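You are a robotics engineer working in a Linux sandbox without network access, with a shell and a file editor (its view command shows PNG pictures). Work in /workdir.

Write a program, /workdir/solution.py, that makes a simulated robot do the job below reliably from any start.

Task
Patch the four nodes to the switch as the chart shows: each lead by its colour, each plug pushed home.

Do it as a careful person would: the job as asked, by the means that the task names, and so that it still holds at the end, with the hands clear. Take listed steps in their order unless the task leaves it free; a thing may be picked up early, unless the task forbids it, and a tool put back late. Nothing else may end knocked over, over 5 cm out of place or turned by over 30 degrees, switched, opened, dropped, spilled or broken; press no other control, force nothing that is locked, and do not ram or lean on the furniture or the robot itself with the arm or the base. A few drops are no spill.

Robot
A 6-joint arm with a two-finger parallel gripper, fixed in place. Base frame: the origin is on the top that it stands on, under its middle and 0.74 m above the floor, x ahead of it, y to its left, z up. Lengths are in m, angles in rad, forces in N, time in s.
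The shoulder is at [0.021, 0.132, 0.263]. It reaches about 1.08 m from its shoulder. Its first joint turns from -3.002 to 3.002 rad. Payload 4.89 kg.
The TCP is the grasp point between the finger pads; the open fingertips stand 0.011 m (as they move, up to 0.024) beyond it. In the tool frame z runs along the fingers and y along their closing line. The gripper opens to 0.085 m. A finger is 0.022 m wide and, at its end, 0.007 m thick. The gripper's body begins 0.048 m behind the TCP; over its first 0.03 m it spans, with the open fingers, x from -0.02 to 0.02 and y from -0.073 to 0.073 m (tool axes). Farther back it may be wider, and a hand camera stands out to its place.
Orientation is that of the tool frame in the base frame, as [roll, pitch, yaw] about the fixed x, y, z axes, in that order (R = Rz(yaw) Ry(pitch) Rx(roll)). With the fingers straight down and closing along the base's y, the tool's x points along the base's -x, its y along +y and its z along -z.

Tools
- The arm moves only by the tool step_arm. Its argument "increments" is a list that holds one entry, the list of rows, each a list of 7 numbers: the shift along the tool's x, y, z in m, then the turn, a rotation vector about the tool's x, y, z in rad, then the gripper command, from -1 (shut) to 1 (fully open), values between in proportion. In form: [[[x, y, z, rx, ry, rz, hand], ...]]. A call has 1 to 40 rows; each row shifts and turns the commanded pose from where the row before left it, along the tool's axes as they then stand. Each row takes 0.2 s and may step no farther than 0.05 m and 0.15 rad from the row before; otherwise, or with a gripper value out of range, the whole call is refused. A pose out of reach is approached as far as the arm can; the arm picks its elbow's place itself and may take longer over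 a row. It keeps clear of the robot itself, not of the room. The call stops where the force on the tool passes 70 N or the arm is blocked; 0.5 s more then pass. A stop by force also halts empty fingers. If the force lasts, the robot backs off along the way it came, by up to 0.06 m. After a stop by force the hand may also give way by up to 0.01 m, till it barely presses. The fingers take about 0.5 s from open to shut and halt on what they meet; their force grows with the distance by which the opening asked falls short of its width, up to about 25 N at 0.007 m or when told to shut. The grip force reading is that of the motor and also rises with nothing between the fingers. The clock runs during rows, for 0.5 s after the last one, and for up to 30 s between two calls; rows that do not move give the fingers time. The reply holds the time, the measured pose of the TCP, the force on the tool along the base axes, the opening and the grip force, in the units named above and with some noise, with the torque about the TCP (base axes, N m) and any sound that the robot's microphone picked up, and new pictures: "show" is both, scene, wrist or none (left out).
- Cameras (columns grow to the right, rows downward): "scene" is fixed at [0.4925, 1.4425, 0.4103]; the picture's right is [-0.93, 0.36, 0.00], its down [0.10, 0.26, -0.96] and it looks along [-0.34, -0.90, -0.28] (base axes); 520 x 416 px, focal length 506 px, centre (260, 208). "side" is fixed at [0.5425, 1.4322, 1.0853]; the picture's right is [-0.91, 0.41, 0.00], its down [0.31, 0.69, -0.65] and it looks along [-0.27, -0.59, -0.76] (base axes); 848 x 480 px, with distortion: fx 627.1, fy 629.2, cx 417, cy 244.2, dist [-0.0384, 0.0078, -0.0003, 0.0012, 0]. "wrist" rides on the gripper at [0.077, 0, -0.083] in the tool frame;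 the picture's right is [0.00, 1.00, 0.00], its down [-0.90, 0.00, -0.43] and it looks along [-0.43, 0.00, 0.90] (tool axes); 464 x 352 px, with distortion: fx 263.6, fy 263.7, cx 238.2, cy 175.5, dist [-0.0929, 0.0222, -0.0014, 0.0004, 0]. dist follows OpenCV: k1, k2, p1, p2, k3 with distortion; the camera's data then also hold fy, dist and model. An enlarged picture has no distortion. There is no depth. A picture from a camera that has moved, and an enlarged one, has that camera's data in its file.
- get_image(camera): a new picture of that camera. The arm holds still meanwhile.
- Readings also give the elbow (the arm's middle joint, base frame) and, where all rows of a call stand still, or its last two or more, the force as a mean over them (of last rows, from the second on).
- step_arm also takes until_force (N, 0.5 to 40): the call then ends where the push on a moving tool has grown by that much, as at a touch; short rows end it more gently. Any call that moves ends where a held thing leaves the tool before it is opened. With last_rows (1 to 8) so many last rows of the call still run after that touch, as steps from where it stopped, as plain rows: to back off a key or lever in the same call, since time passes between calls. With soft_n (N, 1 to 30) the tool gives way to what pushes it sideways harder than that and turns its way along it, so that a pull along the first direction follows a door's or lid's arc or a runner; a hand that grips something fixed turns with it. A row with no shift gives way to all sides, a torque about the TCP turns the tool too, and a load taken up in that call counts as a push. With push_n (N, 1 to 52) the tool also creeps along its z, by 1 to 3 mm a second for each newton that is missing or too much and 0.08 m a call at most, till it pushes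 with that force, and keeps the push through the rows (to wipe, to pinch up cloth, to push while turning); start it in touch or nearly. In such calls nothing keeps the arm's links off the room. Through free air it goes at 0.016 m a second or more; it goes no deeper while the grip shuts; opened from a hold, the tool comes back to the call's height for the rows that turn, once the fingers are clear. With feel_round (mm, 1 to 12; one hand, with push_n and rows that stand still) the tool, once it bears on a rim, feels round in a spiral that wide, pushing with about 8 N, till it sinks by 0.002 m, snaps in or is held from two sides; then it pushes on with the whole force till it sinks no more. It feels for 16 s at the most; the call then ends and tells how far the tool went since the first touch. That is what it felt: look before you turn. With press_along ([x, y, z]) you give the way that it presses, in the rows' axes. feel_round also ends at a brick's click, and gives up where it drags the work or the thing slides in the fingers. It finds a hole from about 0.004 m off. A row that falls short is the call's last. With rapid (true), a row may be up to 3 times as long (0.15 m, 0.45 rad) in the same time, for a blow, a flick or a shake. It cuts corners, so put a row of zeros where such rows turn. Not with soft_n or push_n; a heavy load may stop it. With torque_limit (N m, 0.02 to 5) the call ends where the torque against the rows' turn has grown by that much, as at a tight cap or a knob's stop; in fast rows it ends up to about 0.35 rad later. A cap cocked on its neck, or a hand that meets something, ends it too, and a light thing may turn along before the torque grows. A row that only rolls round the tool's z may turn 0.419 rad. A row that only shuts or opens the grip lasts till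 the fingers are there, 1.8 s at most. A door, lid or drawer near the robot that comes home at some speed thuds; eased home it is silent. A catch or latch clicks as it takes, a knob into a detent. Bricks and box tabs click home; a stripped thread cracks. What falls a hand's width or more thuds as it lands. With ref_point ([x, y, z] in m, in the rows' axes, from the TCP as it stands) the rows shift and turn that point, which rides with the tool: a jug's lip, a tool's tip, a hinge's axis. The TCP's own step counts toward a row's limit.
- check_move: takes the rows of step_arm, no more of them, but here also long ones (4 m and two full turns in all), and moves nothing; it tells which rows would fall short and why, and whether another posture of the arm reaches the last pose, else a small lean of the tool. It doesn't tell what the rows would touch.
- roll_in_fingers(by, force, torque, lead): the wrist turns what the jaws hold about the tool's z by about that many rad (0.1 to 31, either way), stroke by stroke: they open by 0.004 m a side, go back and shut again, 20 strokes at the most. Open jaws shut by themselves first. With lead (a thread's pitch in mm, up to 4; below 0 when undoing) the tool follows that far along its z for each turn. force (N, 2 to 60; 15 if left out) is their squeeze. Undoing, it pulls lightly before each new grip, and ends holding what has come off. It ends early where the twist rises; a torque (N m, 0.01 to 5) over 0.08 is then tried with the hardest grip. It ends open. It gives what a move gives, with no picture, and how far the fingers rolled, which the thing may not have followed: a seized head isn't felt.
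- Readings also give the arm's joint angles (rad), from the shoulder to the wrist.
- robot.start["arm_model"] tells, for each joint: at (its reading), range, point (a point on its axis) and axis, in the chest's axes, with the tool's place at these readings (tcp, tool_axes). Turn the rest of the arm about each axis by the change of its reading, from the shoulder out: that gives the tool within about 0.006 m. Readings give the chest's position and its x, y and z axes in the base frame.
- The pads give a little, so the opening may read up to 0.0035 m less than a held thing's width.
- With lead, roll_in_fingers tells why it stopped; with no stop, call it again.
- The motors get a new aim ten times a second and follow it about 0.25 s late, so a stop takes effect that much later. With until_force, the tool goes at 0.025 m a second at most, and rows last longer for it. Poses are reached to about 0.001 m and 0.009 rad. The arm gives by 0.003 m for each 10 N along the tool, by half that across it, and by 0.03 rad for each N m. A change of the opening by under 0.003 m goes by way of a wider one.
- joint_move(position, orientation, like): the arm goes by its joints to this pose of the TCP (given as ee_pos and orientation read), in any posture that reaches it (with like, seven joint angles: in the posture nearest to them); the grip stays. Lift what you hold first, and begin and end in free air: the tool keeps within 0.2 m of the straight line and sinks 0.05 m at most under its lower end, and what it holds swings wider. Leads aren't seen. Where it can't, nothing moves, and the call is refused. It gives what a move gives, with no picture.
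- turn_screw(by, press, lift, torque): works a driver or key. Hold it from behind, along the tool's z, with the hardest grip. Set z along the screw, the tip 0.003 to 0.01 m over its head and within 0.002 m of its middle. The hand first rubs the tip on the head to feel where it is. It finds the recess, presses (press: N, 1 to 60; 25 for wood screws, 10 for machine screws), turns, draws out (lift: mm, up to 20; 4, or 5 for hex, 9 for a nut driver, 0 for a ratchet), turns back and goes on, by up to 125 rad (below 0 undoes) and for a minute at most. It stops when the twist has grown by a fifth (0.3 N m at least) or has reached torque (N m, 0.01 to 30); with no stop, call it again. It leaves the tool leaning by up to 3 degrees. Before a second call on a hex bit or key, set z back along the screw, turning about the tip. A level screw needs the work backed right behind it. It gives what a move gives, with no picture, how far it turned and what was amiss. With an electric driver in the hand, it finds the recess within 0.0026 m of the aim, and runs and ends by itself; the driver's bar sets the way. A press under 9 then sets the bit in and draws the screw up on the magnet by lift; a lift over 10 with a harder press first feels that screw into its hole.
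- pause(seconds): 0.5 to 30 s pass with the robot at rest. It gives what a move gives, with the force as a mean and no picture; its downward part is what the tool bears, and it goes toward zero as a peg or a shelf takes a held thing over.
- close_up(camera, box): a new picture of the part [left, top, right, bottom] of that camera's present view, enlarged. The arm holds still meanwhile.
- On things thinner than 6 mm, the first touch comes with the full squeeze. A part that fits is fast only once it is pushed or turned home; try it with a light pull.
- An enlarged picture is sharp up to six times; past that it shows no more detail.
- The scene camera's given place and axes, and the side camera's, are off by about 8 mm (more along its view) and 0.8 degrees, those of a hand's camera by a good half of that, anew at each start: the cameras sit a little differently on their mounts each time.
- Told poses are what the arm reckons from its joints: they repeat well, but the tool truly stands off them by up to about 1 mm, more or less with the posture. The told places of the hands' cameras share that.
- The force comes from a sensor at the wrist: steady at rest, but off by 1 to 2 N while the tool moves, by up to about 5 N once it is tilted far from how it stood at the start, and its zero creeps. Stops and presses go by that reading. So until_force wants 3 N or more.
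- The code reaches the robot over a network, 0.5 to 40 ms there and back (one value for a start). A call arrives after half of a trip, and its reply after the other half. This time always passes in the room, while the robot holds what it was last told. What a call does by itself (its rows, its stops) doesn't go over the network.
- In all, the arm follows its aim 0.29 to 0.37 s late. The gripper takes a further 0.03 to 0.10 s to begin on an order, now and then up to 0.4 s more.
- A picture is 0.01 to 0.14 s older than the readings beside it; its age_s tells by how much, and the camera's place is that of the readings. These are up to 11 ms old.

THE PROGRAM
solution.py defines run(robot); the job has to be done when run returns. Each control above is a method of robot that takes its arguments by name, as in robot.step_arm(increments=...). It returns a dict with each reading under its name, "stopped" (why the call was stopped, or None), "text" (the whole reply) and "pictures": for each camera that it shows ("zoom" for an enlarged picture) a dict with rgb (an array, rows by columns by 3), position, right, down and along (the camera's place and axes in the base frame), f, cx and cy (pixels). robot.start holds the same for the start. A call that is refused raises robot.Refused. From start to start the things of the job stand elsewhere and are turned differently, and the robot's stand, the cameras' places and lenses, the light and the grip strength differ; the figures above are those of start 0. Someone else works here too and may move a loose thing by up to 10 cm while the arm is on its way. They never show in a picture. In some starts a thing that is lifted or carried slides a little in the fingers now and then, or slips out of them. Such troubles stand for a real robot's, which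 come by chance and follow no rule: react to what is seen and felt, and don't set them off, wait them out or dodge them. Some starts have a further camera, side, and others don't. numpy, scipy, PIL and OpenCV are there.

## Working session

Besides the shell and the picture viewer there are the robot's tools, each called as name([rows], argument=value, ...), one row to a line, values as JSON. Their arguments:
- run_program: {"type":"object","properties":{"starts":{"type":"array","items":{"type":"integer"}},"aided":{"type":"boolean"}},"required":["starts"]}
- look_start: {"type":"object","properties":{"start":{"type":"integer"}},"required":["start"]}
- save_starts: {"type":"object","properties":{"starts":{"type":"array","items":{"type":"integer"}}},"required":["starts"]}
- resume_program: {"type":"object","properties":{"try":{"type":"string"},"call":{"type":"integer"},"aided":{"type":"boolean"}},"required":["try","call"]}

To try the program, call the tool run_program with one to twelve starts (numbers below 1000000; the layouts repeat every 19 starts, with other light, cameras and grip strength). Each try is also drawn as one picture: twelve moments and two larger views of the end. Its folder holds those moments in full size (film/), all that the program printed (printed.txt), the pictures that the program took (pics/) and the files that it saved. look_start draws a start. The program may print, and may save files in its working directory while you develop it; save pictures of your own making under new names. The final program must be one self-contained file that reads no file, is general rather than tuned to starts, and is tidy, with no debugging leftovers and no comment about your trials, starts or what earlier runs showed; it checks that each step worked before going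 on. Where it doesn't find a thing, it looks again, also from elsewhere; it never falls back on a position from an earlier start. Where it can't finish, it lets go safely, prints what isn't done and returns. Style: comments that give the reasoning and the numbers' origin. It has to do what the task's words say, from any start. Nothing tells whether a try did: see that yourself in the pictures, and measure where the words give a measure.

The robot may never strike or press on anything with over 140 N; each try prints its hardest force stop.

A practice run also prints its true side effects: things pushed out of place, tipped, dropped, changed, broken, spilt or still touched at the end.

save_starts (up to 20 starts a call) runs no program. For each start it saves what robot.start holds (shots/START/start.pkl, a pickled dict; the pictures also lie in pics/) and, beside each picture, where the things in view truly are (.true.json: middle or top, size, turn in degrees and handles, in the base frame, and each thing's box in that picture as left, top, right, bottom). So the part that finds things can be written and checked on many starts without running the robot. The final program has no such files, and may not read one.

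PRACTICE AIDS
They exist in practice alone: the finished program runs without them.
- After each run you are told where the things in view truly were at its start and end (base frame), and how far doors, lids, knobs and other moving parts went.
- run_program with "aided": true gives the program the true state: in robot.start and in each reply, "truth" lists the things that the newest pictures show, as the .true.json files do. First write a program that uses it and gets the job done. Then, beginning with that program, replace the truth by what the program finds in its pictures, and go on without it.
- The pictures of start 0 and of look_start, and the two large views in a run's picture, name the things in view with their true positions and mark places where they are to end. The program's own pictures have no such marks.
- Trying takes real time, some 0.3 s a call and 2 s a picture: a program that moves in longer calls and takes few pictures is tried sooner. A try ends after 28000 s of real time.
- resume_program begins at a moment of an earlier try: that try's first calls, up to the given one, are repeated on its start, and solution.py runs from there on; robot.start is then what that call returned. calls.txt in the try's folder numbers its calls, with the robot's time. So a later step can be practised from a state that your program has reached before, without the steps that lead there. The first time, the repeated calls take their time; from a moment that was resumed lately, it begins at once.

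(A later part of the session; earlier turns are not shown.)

View /workdir/v/m.png

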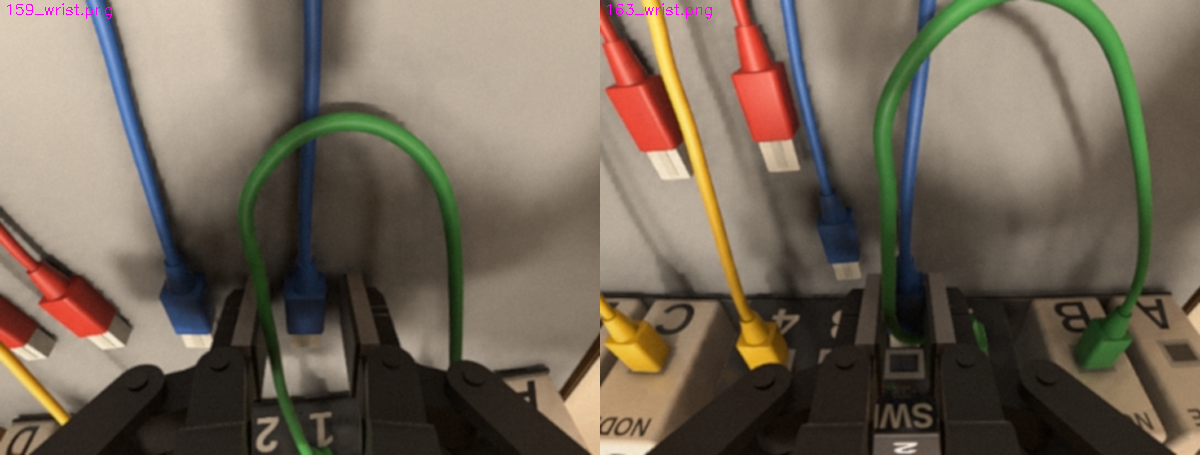

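```bash
cd /workdir && ls && ls src runs && cat src/a_base.py
```

```text
ba0.pkl
ba0.py
dev.py
devx.py
ex.py
exlib.py
lib.py
mont.py
pics
runs
shots
solution.py
src
start0
t1.py
t2.py
t3.py
v
runs:
002_start18
003_start7
004_start7
005_start7
006_start7
007_start7
008_start7
009_start7

src:
a_base.py
b_rig.py
e_job.py
"""Patch four nodes to a switch as the chart shows."""
import cv2
import numpy as np
from scipy.optimize import least_squares
from scipy.spatial.transform import Rotation

UP = np.array([0.0, 0.0, 1.0])
DEG = np.pi / 180


class Trouble(Exception):
    """A step that didn't work out; the text says which."""


def turn(vector):
    return Rotation.from_rotvec(vector).as_matrix()


def turn_between(a, b):
    """Rotation vector, in the axes of a, that takes the axes a to the axes b."""
    return Rotation.from_matrix(a.T @ b).as_rotvec()


def wrap(angle):
    return (angle + np.pi) % (2 * np.pi) - np.pi


def heading(vector):
    return np.arctan2(vector[1], vector[0])


class Pose:
    """A place and three axes (the columns of R)."""

    def __init__(self, p=(0, 0, 0), R=np.eye(3)):
        self.p, self.R = np.array(p, float), np.array(R, float)

    def __call__(self, points):
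        return np.asarray(points) @ self.R.T + self.p

    def __mul__(self, other):
        return Pose(self(other.p), self.R @ other.R)

    def local(self, points):
        return (np.asarray(points) - self.p) @ self.R

    def inverse(self):
        return Pose(-self.p @ self.R, self.R.T)

    def shifted(self, by):
        return Pose(self.p + by, self.R)

    def nudged(self, six):
        """Shifted and turned along and about its own axes."""
        return self * Pose(six[:3], turn(six[3:]))


def flat_pose(p, yaw):
    return Pose(p, turn(yaw * UP))


def hand_axes(yaw, tilt):
    """Fingers down with the camera on the side `yaw`, then the wrist leaned that way by `tilt`."""
    return turn(yaw * UP) @ turn([0, tilt, 0]) @ np.diag([1.0, -1.0, -1.0])


# ---------------------------------------------------------------- the arm

class Arm:
    """Turns goal poses into rows of step_arm, and knows which poses the joints allow."""

    def __init__(self, robot):
        self.robot = robot
        self.model = {k: np.array(v, float) for k, v in robot.start["arm_model"].items()}
        self.chest = Pose(robot.start["chest position"], np.array(robot.start["chest axes"]).T)
        self.reading = robot.start
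        self.aim = self.pose  # rows add to the commanded pose, not to the measured one
        self.grip = 1.0

    @property
    def pose(self):
        return Pose(self.reading["ee_pos"], Rotation.from_euler("xyz", self.reading["orientation"]).as_matrix())

    @property
    def joints(self):
        return np.array(self.reading["joint angles"])

    @property
    def force(self):
        return np.array(self.reading.get("mean force", self.reading["wrist_force"]))

    @property
    def opening(self):
        return self.reading["gripper_width"]

    def forward(self, joints):
        """The tool's pose and its Jacobian at these joint angles."""
        m, link, lines = self.model, self.chest, []
        for angle, point, axis in zip(joints - m["at"], m["point"], m["axis"]):
            lines.append((link(point), link.R @ axis))
            R = cv2.Rodrigues(axis * angle)[0]
            link = link * Pose(point - R @ point, R)
        tool = link * Pose(m["tcp"], m["tool_axes"].T)
        points, axes = np.array(lines).transpose(1, 0, 2)
        return tool, np.hstack([np.cross(axes, tool.p - points), axes]).T

    def solve(self, goal, joints, spare=0.04):
        """Joint angles near `joints` for this pose, `spare` rad clear of their ends; else None."""
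        for _ in range(25):
            tool, J = self.forward(joints)
            miss = np.r_[goal.p - tool.p, cv2.Rodrigues(goal.R @ tool.R.T)[0].ravel()]
            if np.abs(miss).max() < 5e-4:
                low, high = self.model["range"].T
                # An elbow bent by under 0.25 rad is too near the stretched arm to move finely.
                inside = (low == high) | ((joints > low + spare) & (joints < high - spare))
                return joints if inside.all() and joints[3] > 0.25 else None
            step = J.T @ np.linalg.solve(J @ J.T + 1e-5 * np.eye(6), miss)
            joints = joints + step * min(1.0, 0.4 / np.abs(step).max())
        return None

    @staticmethod
    def line(start, goal, step, laps=0):
        """Poses on a straight line; `laps` adds whole turns about the vertical."""
        spin = wrap(heading(goal.R[:, 1]) - heading(start.R[:, 1]))
        rest = turn_between(start.R, turn(-spin * UP) @ goal.R)
        spin += 2 * np.pi * laps
        angle = abs(spin) + np.linalg.norm(rest)
        n = int(max(1, np.ceil(np.linalg.norm(goal.p - start.p) / step), np.ceil(angle / min(0.14, 5 * step))))
        return [Pose(start.p + (goal.p - start.p) * t, turn(spin * t * UP) @ start.R @ turn(rest * t))
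                for t in np.arange(1, n + 1) / n]

    def route(self, goals, step=0.045, either_way=True, start=None):
        """(poses, last joint angles) of a path through the goals that the joints allow, or None.

        The last joint has less than one turn, so the hand may have to turn the long way round.
        """
        at, joints = start or (self.aim, self.joints)
        poses = []
        for goal in goals:
            for laps in (0, 1, -1) if either_way else (0,):
                reached = joints
                for pose in self.line(at, goal, 0.12, laps):
                    reached = self.solve(pose, reached)
                    if reached is None:
                        break
                if reached is not None:
                    poses += self.line(at, goal, step, laps)
                    at, joints = goal, reached
                    break
            else:
                return None
        return poses, joints

    def send(self, poses, rest=1, **options):
        """Runs through the poses, then stands for `rest` rows. False if a call ended early."""
        poses = list(poses)
        poses += [poses[-1] if poses else self.aim] * rest
        for first in range(0, len(poses), 40):
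            rows = []
            for pose in poses[first:first + 40]:
                rows.append([*self.aim.local(pose.p), *turn_between(self.aim.R, pose.R), self.grip])
                self.aim = pose
            self.reading = self.robot.step_arm(increments=[np.array(rows).tolist()], **options)
            cut_short = self.reading["stopped"] or "out of reach" in self.reading["text"]
            if cut_short or "push_n" in options:
                self.aim = self.pose
            if cut_short:
                return False
        return True

    def move(self, *goals, step=0.045, either_way=True, **options):
        route = self.route(goals, step, either_way)
        if route is None:
            raise Trouble("a pose is out of reach")
        return self.send(route[0], **options)

    def shift(self, by, step=0.01, **options):
        return self.send(self.line(self.aim, self.aim.shifted(by), step), **options)

    def settle_at(self, goal, within=0.0003, tries=4):
        """Trims the aim till the measured pose is at the goal; the joints have about 1 mm of play."""
        for _ in range(tries):
            miss, twist = goal.p - self.pose.p, turn_between(self.pose.R, goal.R)
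            if np.linalg.norm(miss) < within and np.linalg.norm(twist) < 0.012:
                return
            twist = twist * (np.linalg.norm(twist) > 0.008)
            self.send(self.line(self.aim, Pose(self.aim.p + miss, self.aim.R @ turn(twist)), 0.01))

    def set_opening(self, width):
        """The command runs from -1 to 1 over the gripper's 0.085 m; it takes effect with the next rows."""
        self.grip = float(np.clip(2 * width / 0.085 - 1, -1, 1))

    def open_to(self, width):
        self.set_opening(width)
        self.send([], rest=3)


# ---------------------------------------------------------------- pictures

class View:
    """A picture with its camera. `mount` corrects the told place of the hand camera."""

    def __init__(self, picture, mount=np.zeros(6)):
        self.rgb = picture["rgb"]
        self.size = np.array(self.rgb.shape[1::-1])
        axes = np.column_stack([picture["right"], picture["down"], picture["along"]])
        self.told = Pose(picture["position"], Rotation.from_matrix(axes).as_matrix())
        self.camera = self.told.nudged(mount)
        self.focal = np.array([picture["f"], picture.get("fy", picture["f"])])
        self.centre = np.array([picture["cx"], picture["cy"]]) - 0.5  # OpenCV counts from a pixel's middle
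        self.dist = picture.get("dist")

    def project(self, points, camera=None):
        """Pixels of points in the base frame; points that can't be seen land far outside."""
        c = (camera or self.camera).local(points)
        depth = np.maximum(c[..., 2], 1e-6)
        x, y = np.clip(c[..., 0] / depth, -2, 2), np.clip(c[..., 1] / depth, -2, 2)
        if self.dist is not None:
            k1, k2, p1, p2, k3 = self.dist
            r = x * x + y * y
            gain = 1 + r * (k1 + r * (k2 + r * k3))
            x, y = (x * gain + 2 * p1 * x * y + p2 * (r + 2 * x * x),
                    y * gain + p1 * (r + 2 * y * y) + 2 * p2 * x * y)
        return np.stack([x, y], -1) * self.focal + self.centre

    def holds(self, pixels, border=0):
        return np.all((pixels >= border) & (pixels <= self.size - 1 - border), axis=-1)

    def sample(self, image, points):
        """The image's values at a 2-D grid of points, 0 outside the picture."""
        pixels = self.project(points).astype(np.float32)
        return cv2.remap(image, pixels[..., 0], pixels[..., 1], cv2.INTER_LINEAR)

    @property
    def grey(self):
        return self.rgb.astype(np.float32).mean(-1)


def plane_grid(pose, xs, ys):
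    """Points of the pose's x-y plane; rows follow ys and columns xs."""
    x, y = np.meshgrid(xs, ys)
    return pose(np.stack([x, y, np.zeros_like(x)], -1))
```

```bash
cd /workdir && cat src/b_rig.py && cat src/e_job.py
```

```text
# ---------------------------------------------------------------- colours

# Hues (degrees) of the four plastics once the grey bench is taken as white, and how far they stray.
HUES = {"red": (358, 22), "yellow": (50, 22), "green": (128, 42), "blue": (212, 32)}


def colour_maps(rgb, white):
    """For each colour, the saturation of the pixels that have its hue."""
    balanced = (rgb.astype(np.float32) + 6) * (white.mean() / white).astype(np.float32)
    hue, saturation, _ = cv2.split(cv2.cvtColor(balanced / 255, cv2.COLOR_RGB2HSV))
    return {name: saturation * np.clip((spread - np.abs((hue - middle + 180) % 360 - 180)) / 6 + 0.5, 0, 1)
            for name, (middle, spread) in HUES.items()}


def white_of(pixels):
    """The colour cast, from pixels that mostly show the bench."""
    pixels = pixels.reshape(-1, 3).astype(float)
    pixels = pixels[pixels.sum(1) > max(60, np.percentile(pixels.sum(1), 30))]
    if len(pixels) < 20:
        return np.ones(3)
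    return np.median((pixels + 6) / (pixels + 6).mean(1, keepdims=True), 0)


# ---------------------------------------------------------------- the rig
# The rig's frame: origin on the bench under the middle of the port row, x out of the face,
# y from node A towards node D. Sizes are measured from calibrated hand-camera pictures.

PORTS = dict(zip("AB1234CD", (-0.149, -0.103, -0.045, -0.015, 0.015, 0.045, 0.103, 0.149)))
PORT_HEIGHT = 0.042
RIG_HEIGHT, RIG_DEPTH, RIG_HALF = 0.079, 0.096, 0.170


def port_place(name):
    return np.array([0.0, PORTS[name], PORT_HEIGHT])


def tops_template(cell):
    """The rig from above, columns along its x and rows along its y; 1 is white and 0 black."""
    x, y = np.meshgrid(np.arange(-RIG_DEPTH, 0.0, 0.001), np.abs(np.arange(-RIG_HALF, RIG_HALF, 0.001) + 0.0005))
    shade = np.where(y < 0.067, 0.0, 0.3)
    for middle in (PORTS["C"], PORTS["D"]):
        shade[abs(y - middle) < 0.019] = 1.0
        shade[(abs(y - middle) < 0.012) & (x > -0.088) & (x < -0.038)] = 0.75  # vents
        shade[(abs(y - middle) < 0.007) & (abs(x + 0.017) < 0.008)] = 0.65  # letter
    for middle in (PORTS["3"], PORTS["4"]):
        shade[(abs(y - middle) < 0.005) & (abs(x + 0.011) < 0.007)] = 0.45  # number
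    size = round(RIG_DEPTH / cell), round(2 * RIG_HALF / cell)
    return cv2.resize(shade.astype(np.float32), size, interpolation=cv2.INTER_AREA)


def rig_guesses(view, middle, span, cell):
    """[(score, pose)] of places within `span` of `middle` whose tops look like the rig's.

    The tops look much the same from behind, so the front is the side with four colours on a plain bench.
    """
    steps = np.arange(-span, span, cell)
    points = plane_grid(Pose(middle), steps, steps)
    floor = view.sample(view.rgb, points)
    if not floor.any():
        return []
    maps = colour_maps(view.rgb, white_of(floor[floor.min(-1) >= np.percentile(floor.min(-1)[floor.any(-1)], 70)]))
    disc = cv2.getStructuringElement(cv2.MORPH_ELLIPSE, (15, 15))
    thin = np.dstack([cv2.morphologyEx(m, cv2.MORPH_TOPHAT, disc) > 0.25 for m in maps.values()])
    thin = view.sample(thin.astype(np.float32), points)
    tops = np.log(view.sample(view.grey, points + RIG_HEIGHT * UP) + 30)
    shade = np.log(floor.astype(np.float32).max(-1) + 30)
    busy = (cv2.morphologyEx(shade, cv2.MORPH_GRADIENT, np.ones((3, 3))) > 0.5) | (shade < np.log(30 + 60))
    template = tops_template(cell)

    def fine(image):
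        """Only the steps along the row: the gaps between the boxes fix the heading."""
        return cv2.Sobel(cv2.GaussianBlur(image, (0, 0), 0.7), cv2.CV_32F, 0, 1)

    n, found = len(steps), []
    for yaw in np.arange(0, 360, 3) * DEG:
        warp = cv2.getRotationMatrix2D((span / cell, span / cell), yaw / DEG, 1.0)
        turned = cv2.warpAffine(tops, warp, (n, n), borderMode=cv2.BORDER_REPLICATE)
        score = 1.0
        for image, pattern in ((turned, template), (fine(turned), fine(template))):
            score = score * np.clip(cv2.matchTemplate(image, pattern, cv2.TM_CCOEFF_NORMED), 0, 1)
        # A lead covers about 2 % of the 0.30 x 0.34 m in front of the rig; a third of that counts in full.
        leads, clutter = [
            cv2.blur(cv2.warpAffine(layer, warp, (n, n)), (round(length / cell), len(template)), anchor=(0, 0))
            [:len(score), template.shape[1] - 1:] for layer, length in ((thin, 0.30), (busy.astype(np.float32), 0.2))]
        score *= (0.1 + 0.9 * np.minimum(leads / 0.007, 1).mean(-1)) * (1 - 0.9 * clutter)
        row, column = np.unravel_index(score.argmax(), score.shape)
        place = [steps[column] + RIG_DEPTH - cell / 2, steps[row] + RIG_HALF - cell / 2, 0]
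        found.append((float(score.max()), flat_pose(flat_pose(middle, yaw)(place), yaw)))
    return distinct(found)


def distinct(guesses):
    """The best of each cluster of (score, pose), best first."""
    kept = []
    for score, pose in sorted(guesses, key=lambda g: -g[0]):
        if score > 0.05 and all(np.linalg.norm(pose.p - other.p) > 0.06
                                or np.linalg.norm(turn_between(pose.R, other.R)) > 0.6 for _, other in kept):
            kept.append((score, pose))
    return kept


def port_template(name, cell):
    """A port from the front: a 12.8 x 9.2 mm hole in a light 18.4 x 14.8 mm frame, on white or black."""
    y, z = np.meshgrid(np.arange(-0.0115, 0.01151, cell), np.arange(-0.009, 0.00901, cell))

    def box(width, height):
        return np.clip((width / 2 - abs(y)) / cell + 0.5, 0, 1) * np.clip((height / 2 - abs(z)) / cell + 0.5, 0, 1)

    frame, hole = box(0.0184, 0.0148), box(0.0128, 0.0092)
    shade = 1 - 0.2 * frame - 0.55 * hole if name.isalpha() else frame - hole
    return cv2.GaussianBlur(shade.astype(np.float32), (0, 0), 0.0004 / cell)


def spot_ports(view, rig, search, cell=0.00025):
    """{port: pixel} for the ports that show clearly within `search` m of their places."""
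    spots, grey = {}, view.grey
    reach = round(search / cell)
    for name in PORTS:
        middle = rig(port_place(name))
        sight = view.camera.p - middle
        if sight @ rig.R[:, 0] < 0.45 * np.linalg.norm(sight) or not view.holds(view.project(middle), 16):
            continue
        template = port_template(name, cell)
        rows, columns = [(np.arange(k + 2 * reach) - (k + 2 * reach - 1) / 2) * cell for k in template.shape]
        face = Pose(middle, rig.R[:, [1, 2, 0]])
        match = cv2.matchTemplate(view.sample(grey, plane_grid(face, columns, rows)), template, cv2.TM_CCOEFF_NORMED)
        i, j = np.unravel_index(match.argmax(), match.shape)
        if match[i, j] > 0.88 and 0 < min(i, j) and max(i, j) < 2 * reach:
            def peak(a, b, c):
                return 0.5 * (a - c) / (a + c - 2 * b)
            offset = np.array([j + peak(*match[i, j - 1:j + 2]), i + peak(*match[i - 1:i + 2, j]), reach]) - reach
            spots[name] = view.project(face(offset * cell))
    return spots


def fit_rig(sightings, rig, mount, loose, fit_mount):
    """Rig pose, camera mount and the misses (m) that best explain [(view, {port: pixel})].

    `loose` is how far the rig may be from `rig`: (x, y, z, yaw). The mount is known to 5 mm and 0.5 degrees.
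    """
    def unpack(v):
        moved = rig.nudged([v[0], v[1], v[2], 0, 0, v[3]])
        return moved, (v[4:] if fit_mount else mount)

    def misses(v):
        moved, mounted = unpack(v)
        out = []
        for view, spots in sightings:
            if spots:
                camera = view.told.nudged(mounted)
                places = moved([port_place(name) for name in spots])
                metres = camera.local(places)[:, 2:] / view.focal
                out.append((view.project(places, camera) - list(spots.values())) * metres)
        return np.vstack(out)

    sigmas = np.r_[loose, [0.005] * 3 + [0.009] * 3] if fit_mount else np.array(loose)
    begin = np.r_[np.zeros(4), mount] if fit_mount else np.zeros(4)
    best = least_squares(lambda v: np.r_[misses(v).ravel() / 0.0002, v / sigmas], begin,
                         x_scale=sigmas, loss="soft_l1").x
    return *unpack(best), np.linalg.norm(misses(best), axis=1)


# ---------------------------------------------------------------- the job

TILT = 15 * DEG  # leaning back this much keeps the finger links off the rig's top edge
TIP, FINGER_HALF = 0.024, 0.011
# The tool in the plug's frame: 3 mm behind the boot's middle, so that the fingers stop short of
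# the rig's face, and with the fingers' low corner 0.8 mm above the bench.
HOLD = Pose([0.003, 0, 0] - 0.0215 * hand_axes(0, TILT)[:, 2], hand_axes(0, TILT))


class Job:
    def __init__(self, robot):
        self.robot, self.arm = robot, Arm(robot)
        self.mount, self.calibrated = np.zeros(6), False
        self.rig = None

    def look(self, camera="wrist"):
        picture = self.robot.get_image(camera=camera)["pictures"][camera]
        return View(picture, self.mount if camera == "wrist" else np.zeros(6))

    def zoom(self, view, points, margin=12):
        """An enlarged picture of the part of the hand camera's present view that holds these points."""
        pixels = view.project(points).reshape(-1, 2)
        middle = (pixels.min(0) + pixels.max(0)) / 2
        half = view.size / 2 * np.clip(np.max((np.ptp(pixels, axis=0) + 2 * margin) / view.size), 1 / 6, 1)
        middle = np.clip(middle, half, view.size - half)
        box = [int(round(v)) for v in (*(middle - half), *(middle + half))]
        return View(self.robot.close_up(camera="wrist", box=box)["pictures"]["zoom"], self.mount)

    def station(self, x, y, z, yaw=0.0, tilt=0.0):
        """A tool pose given in the rig's frame."""
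        return self.rig * Pose([x, y, z], hand_axes(yaw, tilt))

    def travel(self, goal, height=0.10):
        """Up, across at `height` over the bench or more, and down; big turns are made high up."""
        at = self.arm.aim
        if np.linalg.norm(turn_between(at.R, goal.R)) > 1.3:
            height = max(height, 0.15)
        level = self.rig.p[2] + height
        ways = [pose.shifted(UP * (level - pose.p[2])) for pose in (at, goal) if pose.p[2] < level - 0.005]
        if not self.arm.move(*ways, goal):
            raise Trouble("the arm was stopped on its way")

    # ------------------------------------------------------------ finding the rig

    def find_rig(self):
        views = [self.look(name) for name in self.robot.start["pictures"] if name != "wrist"]
        guesses = [g for view in views for g in rig_guesses(view, (0, 0, 0), 1.15, 0.005)[:4]]
        agreed = [(sum(s for s, other in guesses if np.linalg.norm(other.p - pose.p) < 0.08
                       and other.R[:, 0] @ pose.R[:, 0] > 0.9) + 0.01 * score, pose) for score, pose in guesses]
        for _, guess in distinct(agreed)[:3]:
            if self.try_rig(guess):
                return
        raise Trouble("the switch wasn't found")

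    def try_rig(self, guess):
        self.rig = guess
        self.arm.set_opening(0.085)
        self.travel(self.station(0.06, 0, 0.33), height=0.33)
        guesses = rig_guesses(self.look(), guess.p, 0.35, 0.0025)

        if not guesses or guesses[0][0] < 0.25:
            return False
        self.rig = guesses[0][1]
        stations = [(0.12, 0, 0.19, 0, 0.8), (0.09, -0.05, 0.11, -0.6, 0.6), (0.09, 0.02, 0.11, 0.5, 0.6),
                    (0.09, 0, 0.08, 0, 0.9), (0.06, -0.06, 0.09, 0, TILT), (0.06, 0.06, 0.09, 0, TILT)]
        views, rough = [], self.rig
        for station in stations:
            goal = self.station(*station)
            if self.arm.route([goal]) is None:
                continue
            self.arm.move(goal, rest=2)
            views.append(self.look())
            sightings = [(view, spot_ports(view, self.rig, 0.012 if len(views) == 1 else 0.005)) for view in views]
            if len(sightings[0][1]) < 5:
                return False
            self.rig, self.mount, misses = fit_rig(sightings, rough, self.mount, (0.02, 0.02, 0.003, 0.1), True)
            for view in views:
                view.camera = view.told.nudged(self.mount)

        return np.median(misses) < 0.0006

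    def track_rig(self, view):
        spots = spot_ports(view, self.rig, 0.008)
        if len(spots) < 2:
            return False
        rig, _, misses = fit_rig([(view, spots)], self.rig, self.mount, (0.004, 0.004, 0.0005, 0.02), False)
        print("track", list(spots), self.rig.local(rig.p), heading(rig.R[:, 0]), misses.max())
        self.rig = rig
        return True
```

```bash
cd /workdir && cat devx.py ex.py lib.py mont.py dev.py
```

```text
np.set_printoptions(precision=4,suppress=True,linewidth=200)
def truth_plugs(job,col):
    out={}
    for c in ('wrist','scene','side'):
        for t in job.robot.get_image(camera=c)['truth']:
            if t['name']==col+' patch plug': out[tuple(t['centre'])]=t
        if len(out)>=2: break
    L=sorted(out.values(),key=lambda t:job.rig.local(t['centre'])[1])
    print(col,[(t['centre'],t['yaw'],t['tilt']) for t in L])
    return [flat_pose(t['centre'],(t['yaw']-90)*DEG) for t in L]
def xpick(job,plug):
    arm=job.arm; plug.p[2]=0.006
    for k in range(30):
        g=plug*HOLD
        if arm.route([g,job.station(.05,0,.06,0,TILT)],either_way=False): break
        plug=plug.nudged([0,0,0,0,0,-.03])
    print(' clipped',k)
    arm.set_opening(.026); job.travel(g.shifted(UP*.04))
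    arm.move(g,step=.01); print(' down',(arm.pose.p-g.p)*1000,arm.force)
    cv2.imwrite(f'over{len(N):02d}.png',job.look().rgb[:,:,::-1]); N.append(0)
    arm.open_to(0); held=plug.inverse()*arm.pose
    arm.shift(UP*.04,step=.015); print(' lift',arm.opening,arm.force)
    return Pose([HOLD.p[0],0,held.p[2]],HOLD.R)
def xput(job,port,hold,off=(0,0,0)):
    arm=job.arm
    at=lambda d:job.rig*Pose(port_place(port)+[0.024+d,0,0]+off)*hold
    arm.move(at(.015),step=.015,either_way=False,rest=2); job.track_rig(job.look())
    arm.move(at(.003)); arm.settle_at(at(.003)); f0=arm.force; out=job.rig.R[:,0]
    def st(): return job.rig.R.T@(arm.pose.p-at(0).p)*1000, job.rig.R.T@(arm.force-f0)
    pass
    arm.shift(-out*.006,step=.003,rest=2); print(' in',*st())
    if st()[0][0]>-1.2:
        arm.send([],rest=2,push_n=8,feel_round=3,press_along=list(arm.aim.R.T@-out)); print(' feel',*st(),arm.reading['text'].split('\n')[-1][:60],'snap' in arm.reading['text'])
    for i in range(14):
        arm.shift(-out*(.003 if i<2 else .0015),rest=2); snap='snap' in arm.reading['text']; peak=max(st()[1][0],0 if i==0 else peak)
        if snap or st()[1][0]>17: break
    print(' end',*st(),snap,peak,i)
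    arm.move(arm.pose); 
    for i in range(3):
        arm.shift(out*.001,rest=2)
        if st()[1][0]<-3: break
    print(' pull',*st()); arm.open_to(.020); arm.shift(UP*.04+out*.008)
def over(job):
    job.arm.set_opening(.085); job.travel(job.station(0.08,0,0.2)); cv2.imwrite(f'over{len(N):02d}.png',job.look().rgb[:,:,::-1]); N.append(0)
N=[]
def run(robot):
    job=Job(robot); job.find_rig()
    for col,ports,first in (('green','B1',1),('yellow','4C',0),('blue','2D',0),('red','A3',1)):
        over(job); L=truth_plugs(job,col)
        xput(job,ports[first],xpick(job,L[first]))
        over(job); L=truth_plugs(job,col)
        xput(job,ports[1-first],xpick(job,min(L,key=lambda p:p.p[2])))
    over(job)
import glob,pickle,time
for f in sorted(glob.glob('/workdir/src/[a-y]_*.py')): exec(compile(open(f).read(),f,'exec'))
from mont import mont
np.set_printoptions(precision=4,suppress=True,linewidth=170)
import sys,cv2,numpy as np
def mont(ims,out,cols=3,w=None,labels=None):
    o=[]
    for i,im in enumerate(ims):
        if isinstance(im,str): lab=im.split('/')[-1]; im=cv2.imread(im)
        else: lab=labels[i] if labels else str(i); im=im.copy()
        if w: im=cv2.resize(im,(w,int(im.shape[0]*w/im.shape[1])),interpolation=cv2.INTER_CUBIC)
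        cv2.putText(im,lab,(4,14),0,0.5,(255,0,255),1); o.append(im)
    H=max(i.shape[0] for i in o);W=max(i.shape[1] for i in o)
    o=[cv2.copyMakeBorder(i,0,H-i.shape[0],0,W-i.shape[1],0) for i in o]
    while len(o)%cols:o.append(o[0]*0)
    cv2.imwrite(out,np.vstack([np.hstack(o[i:i+cols]) for i in range(0,len(o),cols)]))
if __name__=='__main__': mont(sys.argv[4:],sys.argv[1],int(sys.argv[2]),int(sys.argv[3]) or None)
import numpy as np, cv2, pickle
from scipy.spatial.transform import Rotation as Ro
np.set_printoptions(precision=4,suppress=True,linewidth=160)
def axes(p): return np.c_[p['right'],p['down'],p['along']]
def proj(p,X,pos=None,A=None):
    pos=p['position'] if pos is None else pos; A=axes(p) if A is None else A
    c=(np.asarray(X)-pos)@A; x=c[...,0]/c[...,2]; y=c[...,1]/c[...,2]
    if p.get('dist') is not None:
        k1,k2,p1,p2,k3=p['dist']; r=x*x+y*y; g=1+k1*r+k2*r*r+k3*r**3
        x,y=x*g+2*p1*x*y+p2*(r+2*x*x), y*g+p1*(r+2*y*y)+2*p2*x*y
    return np.stack([p['f']*x+p['cx'],p.get('fy',p['f'])*y+p['cy']],-1)
def warp(p,X,**k):
    uv=proj(p,X,**k).astype(np.float32)-0.5
    return cv2.remap(p['rgb'],uv[...,0],uv[...,1],cv2.INTER_CUBIC)
```

View /workdir/start0/pics/000_side.png

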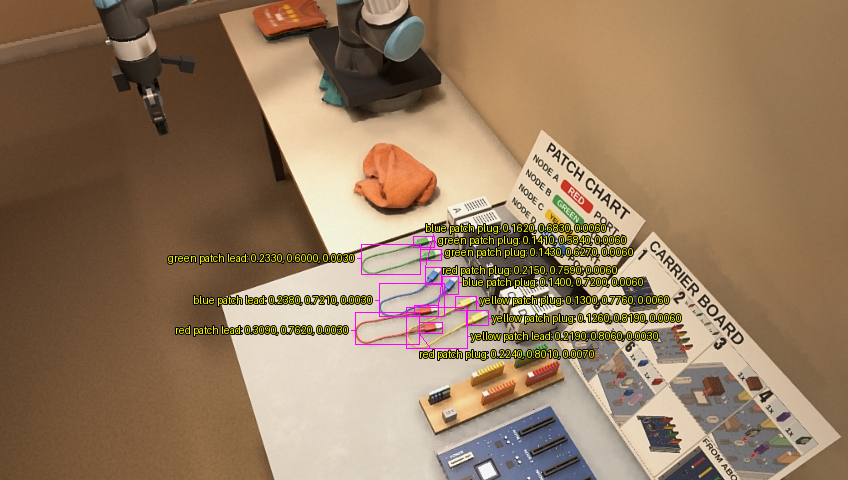

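```bash
cd /workdir && ls runs/009_start7 && ls runs/009_start7/pics | wc -l && cat runs/009_start7/printed.txt | head -80 && ls shots/0 shots/0/pics
```

```text
calls.txt
film
film.png
over00.png
over01.png
over02.png
over03.png
over04.png
over05.png
over06.png
over07.png
over08.png
over09.png
over10.png
over11.png
over12.png
over13.png
over14.png
over15.png
over16.png
pics
printed.txt
solution.py
90
green [([0.212, 0.582, 0.006], 96.0, 90), ([0.207, 0.625, 0.006], 96.0, 90)]
 clipped 0
 down [ 0.1823  0.4048 -0.3674] [-0.3  0.3  0.9]
 lift 0.0149 [0.3 0.3 0.1]
track ['A', '4'] [-0.0006  0.0004 -0.0003] 0.0034431552270069313 2.682207083663404e-05
 in [-2.441  -0.2738 -0.4019] [ 3.6592 -0.2426 -2.44  ]
 end [-11.6417  -0.4421  -0.5019] [10.5719 -2.3564 -3.93  ] True 13.149523683845516 5
 pull [-11.7413  -0.3418  -0.6019] [-4.0375 -2.1761  1.24  ]
green [([0.196, 0.58, 0.006], 152.0, 90), ([0.101, 0.695, 0.042], 90.0, 90)]
 clipped 4
 down [-0.1972  0.1736 -0.1674] [0.3 0.3 0.7]
 lift 0.0149 [0.2 0.3 0.1]
track ['2', '3'] [-0.0002 -0.      0.    ] 0.0009491013954946101 1.7977820338147073e-05
 in [-2.5321 -0.7878 -0.9438] [ 4.2108  0.886  -2.5   ]
 end [-12.6318  -0.4782  -0.8438] [ 9.2509  0.9612 -4.52  ] True 10.14084013309268 5
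 pull [-12.4317  -0.3784  -1.1438] [-4.6615 -1.6056  3.65  ]
yellow [([0.165, 0.855, 0.006], 87.0, 90), ([0.168, 0.898, 0.006], 87.0, 90)]
 clipped 0
 down [ 0.0471  0.4482 -0.4674] [-0.7  0.6  2.9]
 lift 0.0144 [-0.4  0.2  0. ]
 in [-2.4913 -0.4878 -0.7438] [ 2.9294 -0.6028 -1.06  ]
 end [-11.6911  -0.179   -0.5438] [ 9.8485 -1.5493 -2.66  ] True 10.939093426469796 5
 pull [-11.4909   0.0208  -0.8438] [-5.2518 -1.915   4.67  ]
yellow [([0.1, 0.785, 0.042], 90.0, 90), ([0.159, 0.894, 0.006], 46.0, 90)]
 clipped 0
 down [ 0.2391  0.8495 -0.7674] [-0.4 -1.4  3.8]
 lift 0.0144 [-0.1  0.  -0.1]
track ['2', '3'] [-0.0003 -0.001  -0.0001] 0.00033634962363799726 8.149844791201837e-05
 in [-1.3341 -0.2337 -0.55  ] [ 2.3903  0.8292 -0.55  ]
 end [-12.9339   0.2702  -0.55  ] [ 9.5703  0.9468 -1.92  ] True 12.570766166098672 6
 pull [-12.7338   0.5701  -0.85  ] [-4.5914 -4.0985  4.57  ]
blue [([0.177, 0.684, 0.006], 78.0, 90), ([0.186, 0.727, 0.006], 78.0, 90)]
 clipped 0
 down [ 0.5225  0.7807 -0.6674] [-0.5 -1.4  5.6]
 lift 0.0144 [ 0.   0.1 -0.8]
 in [-0.7737 -0.0339 -0.55  ] [ 6.0997 -0.7621 -0.05  ]
 feel [ 4.2261 -0.7356  0.75  ] [-8.9499  0.293   0.    ] chest axes: [[1.0, 0.0, 0.0], [0.0, 1.0, 0.0], [0.0, 0.0, 1. False
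 end [-15.5742  -1.5289   0.45  ] [-0.3808 -2.4899 -1.57  ] False 3.6997912539448 13
 pull [-13.2741  -1.3297   0.15  ] [-7.0704 -1.0776 -0.77  ]
blue [([0.1, 0.723, 0.006], 83.0, 90), ([0.104, 0.758, 0.006], 89.0, 90)]
 clipped 0
 down [-2.9008  0.2438  0.3326] [-1.9  1.3  2.8]
 lift 0.0149 [ 0.4  0.2 -0.3]
 in [-2.5184  0.2667 -0.05  ] [3.3204 1.0789 0.14  ]
 end [-20.9185   0.0729  -0.15  ] [12.5991 -2.6942  0.07  ] False 13.830298568858058 13
 pull [-18.8184   0.2722  -1.25  ] [ 1.1198 -0.5404  1.41  ]
red [([0.187, 0.813, 0.006], 84.0, 90), ([0.19, 0.828, 0.006], 93.0, 90)]
 clipped 0
 down [1.1471 0.3518 9.8326] [ 2.5 -4.6 23.7]
 lift 0.0029 [ 0.2  0.1 -0.1]
 in [-2.6635  0.1667 -0.35  ] [-0.29    0.0801  0.01  ]
 end [-27.1635   0.275   -0.15  ] [0.5601 0.1598 0.02  ] False 0.5600537842620683 13
 pull [-26.0632   1.1746  -0.95  ] [ 0.07 -0.01  0.23]
red [([0.187, 0.81, 0.006], 83.0, 90), ([0.187, 0.827, 0.006], 92.0, 90)]
 clipped 0
 down [0.5992 4.1438 9.5326] [ 2.4  5.1 20.2]
 lift 0.0 [0.  0.8 0.8]
 in [-2.7189 -0.3332  0.45  ] [ 0.28   -0.0301 -0.06  ]
 end [-26.2189  -0.3253  -0.25  ] [ 0.3099 -0.3501  0.27  ] False 0.6100268734644079 13
 pull [-22.8189  -0.3265  -0.25  ] [-0.04 -0.08  0.06]
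shots/0:
pics
start.pkl

shots/0/pics:
000_scene.json
000_scene.png
000_scene.true.json
000_side.json
000_side.png
000_side.true.json
000_wrist.json
000_wrist.png
000_wrist.true.json
```

```bash
cd /workdir && python3 mont.py v/m.png 3 620 runs/009_start7/over00.png runs/009_start7/over01.png runs/009_start7/over02.png runs/009_start7/over04.png runs/009_start7/over06.png runs/009_start7/over08.png
```

```text
(no output)
```

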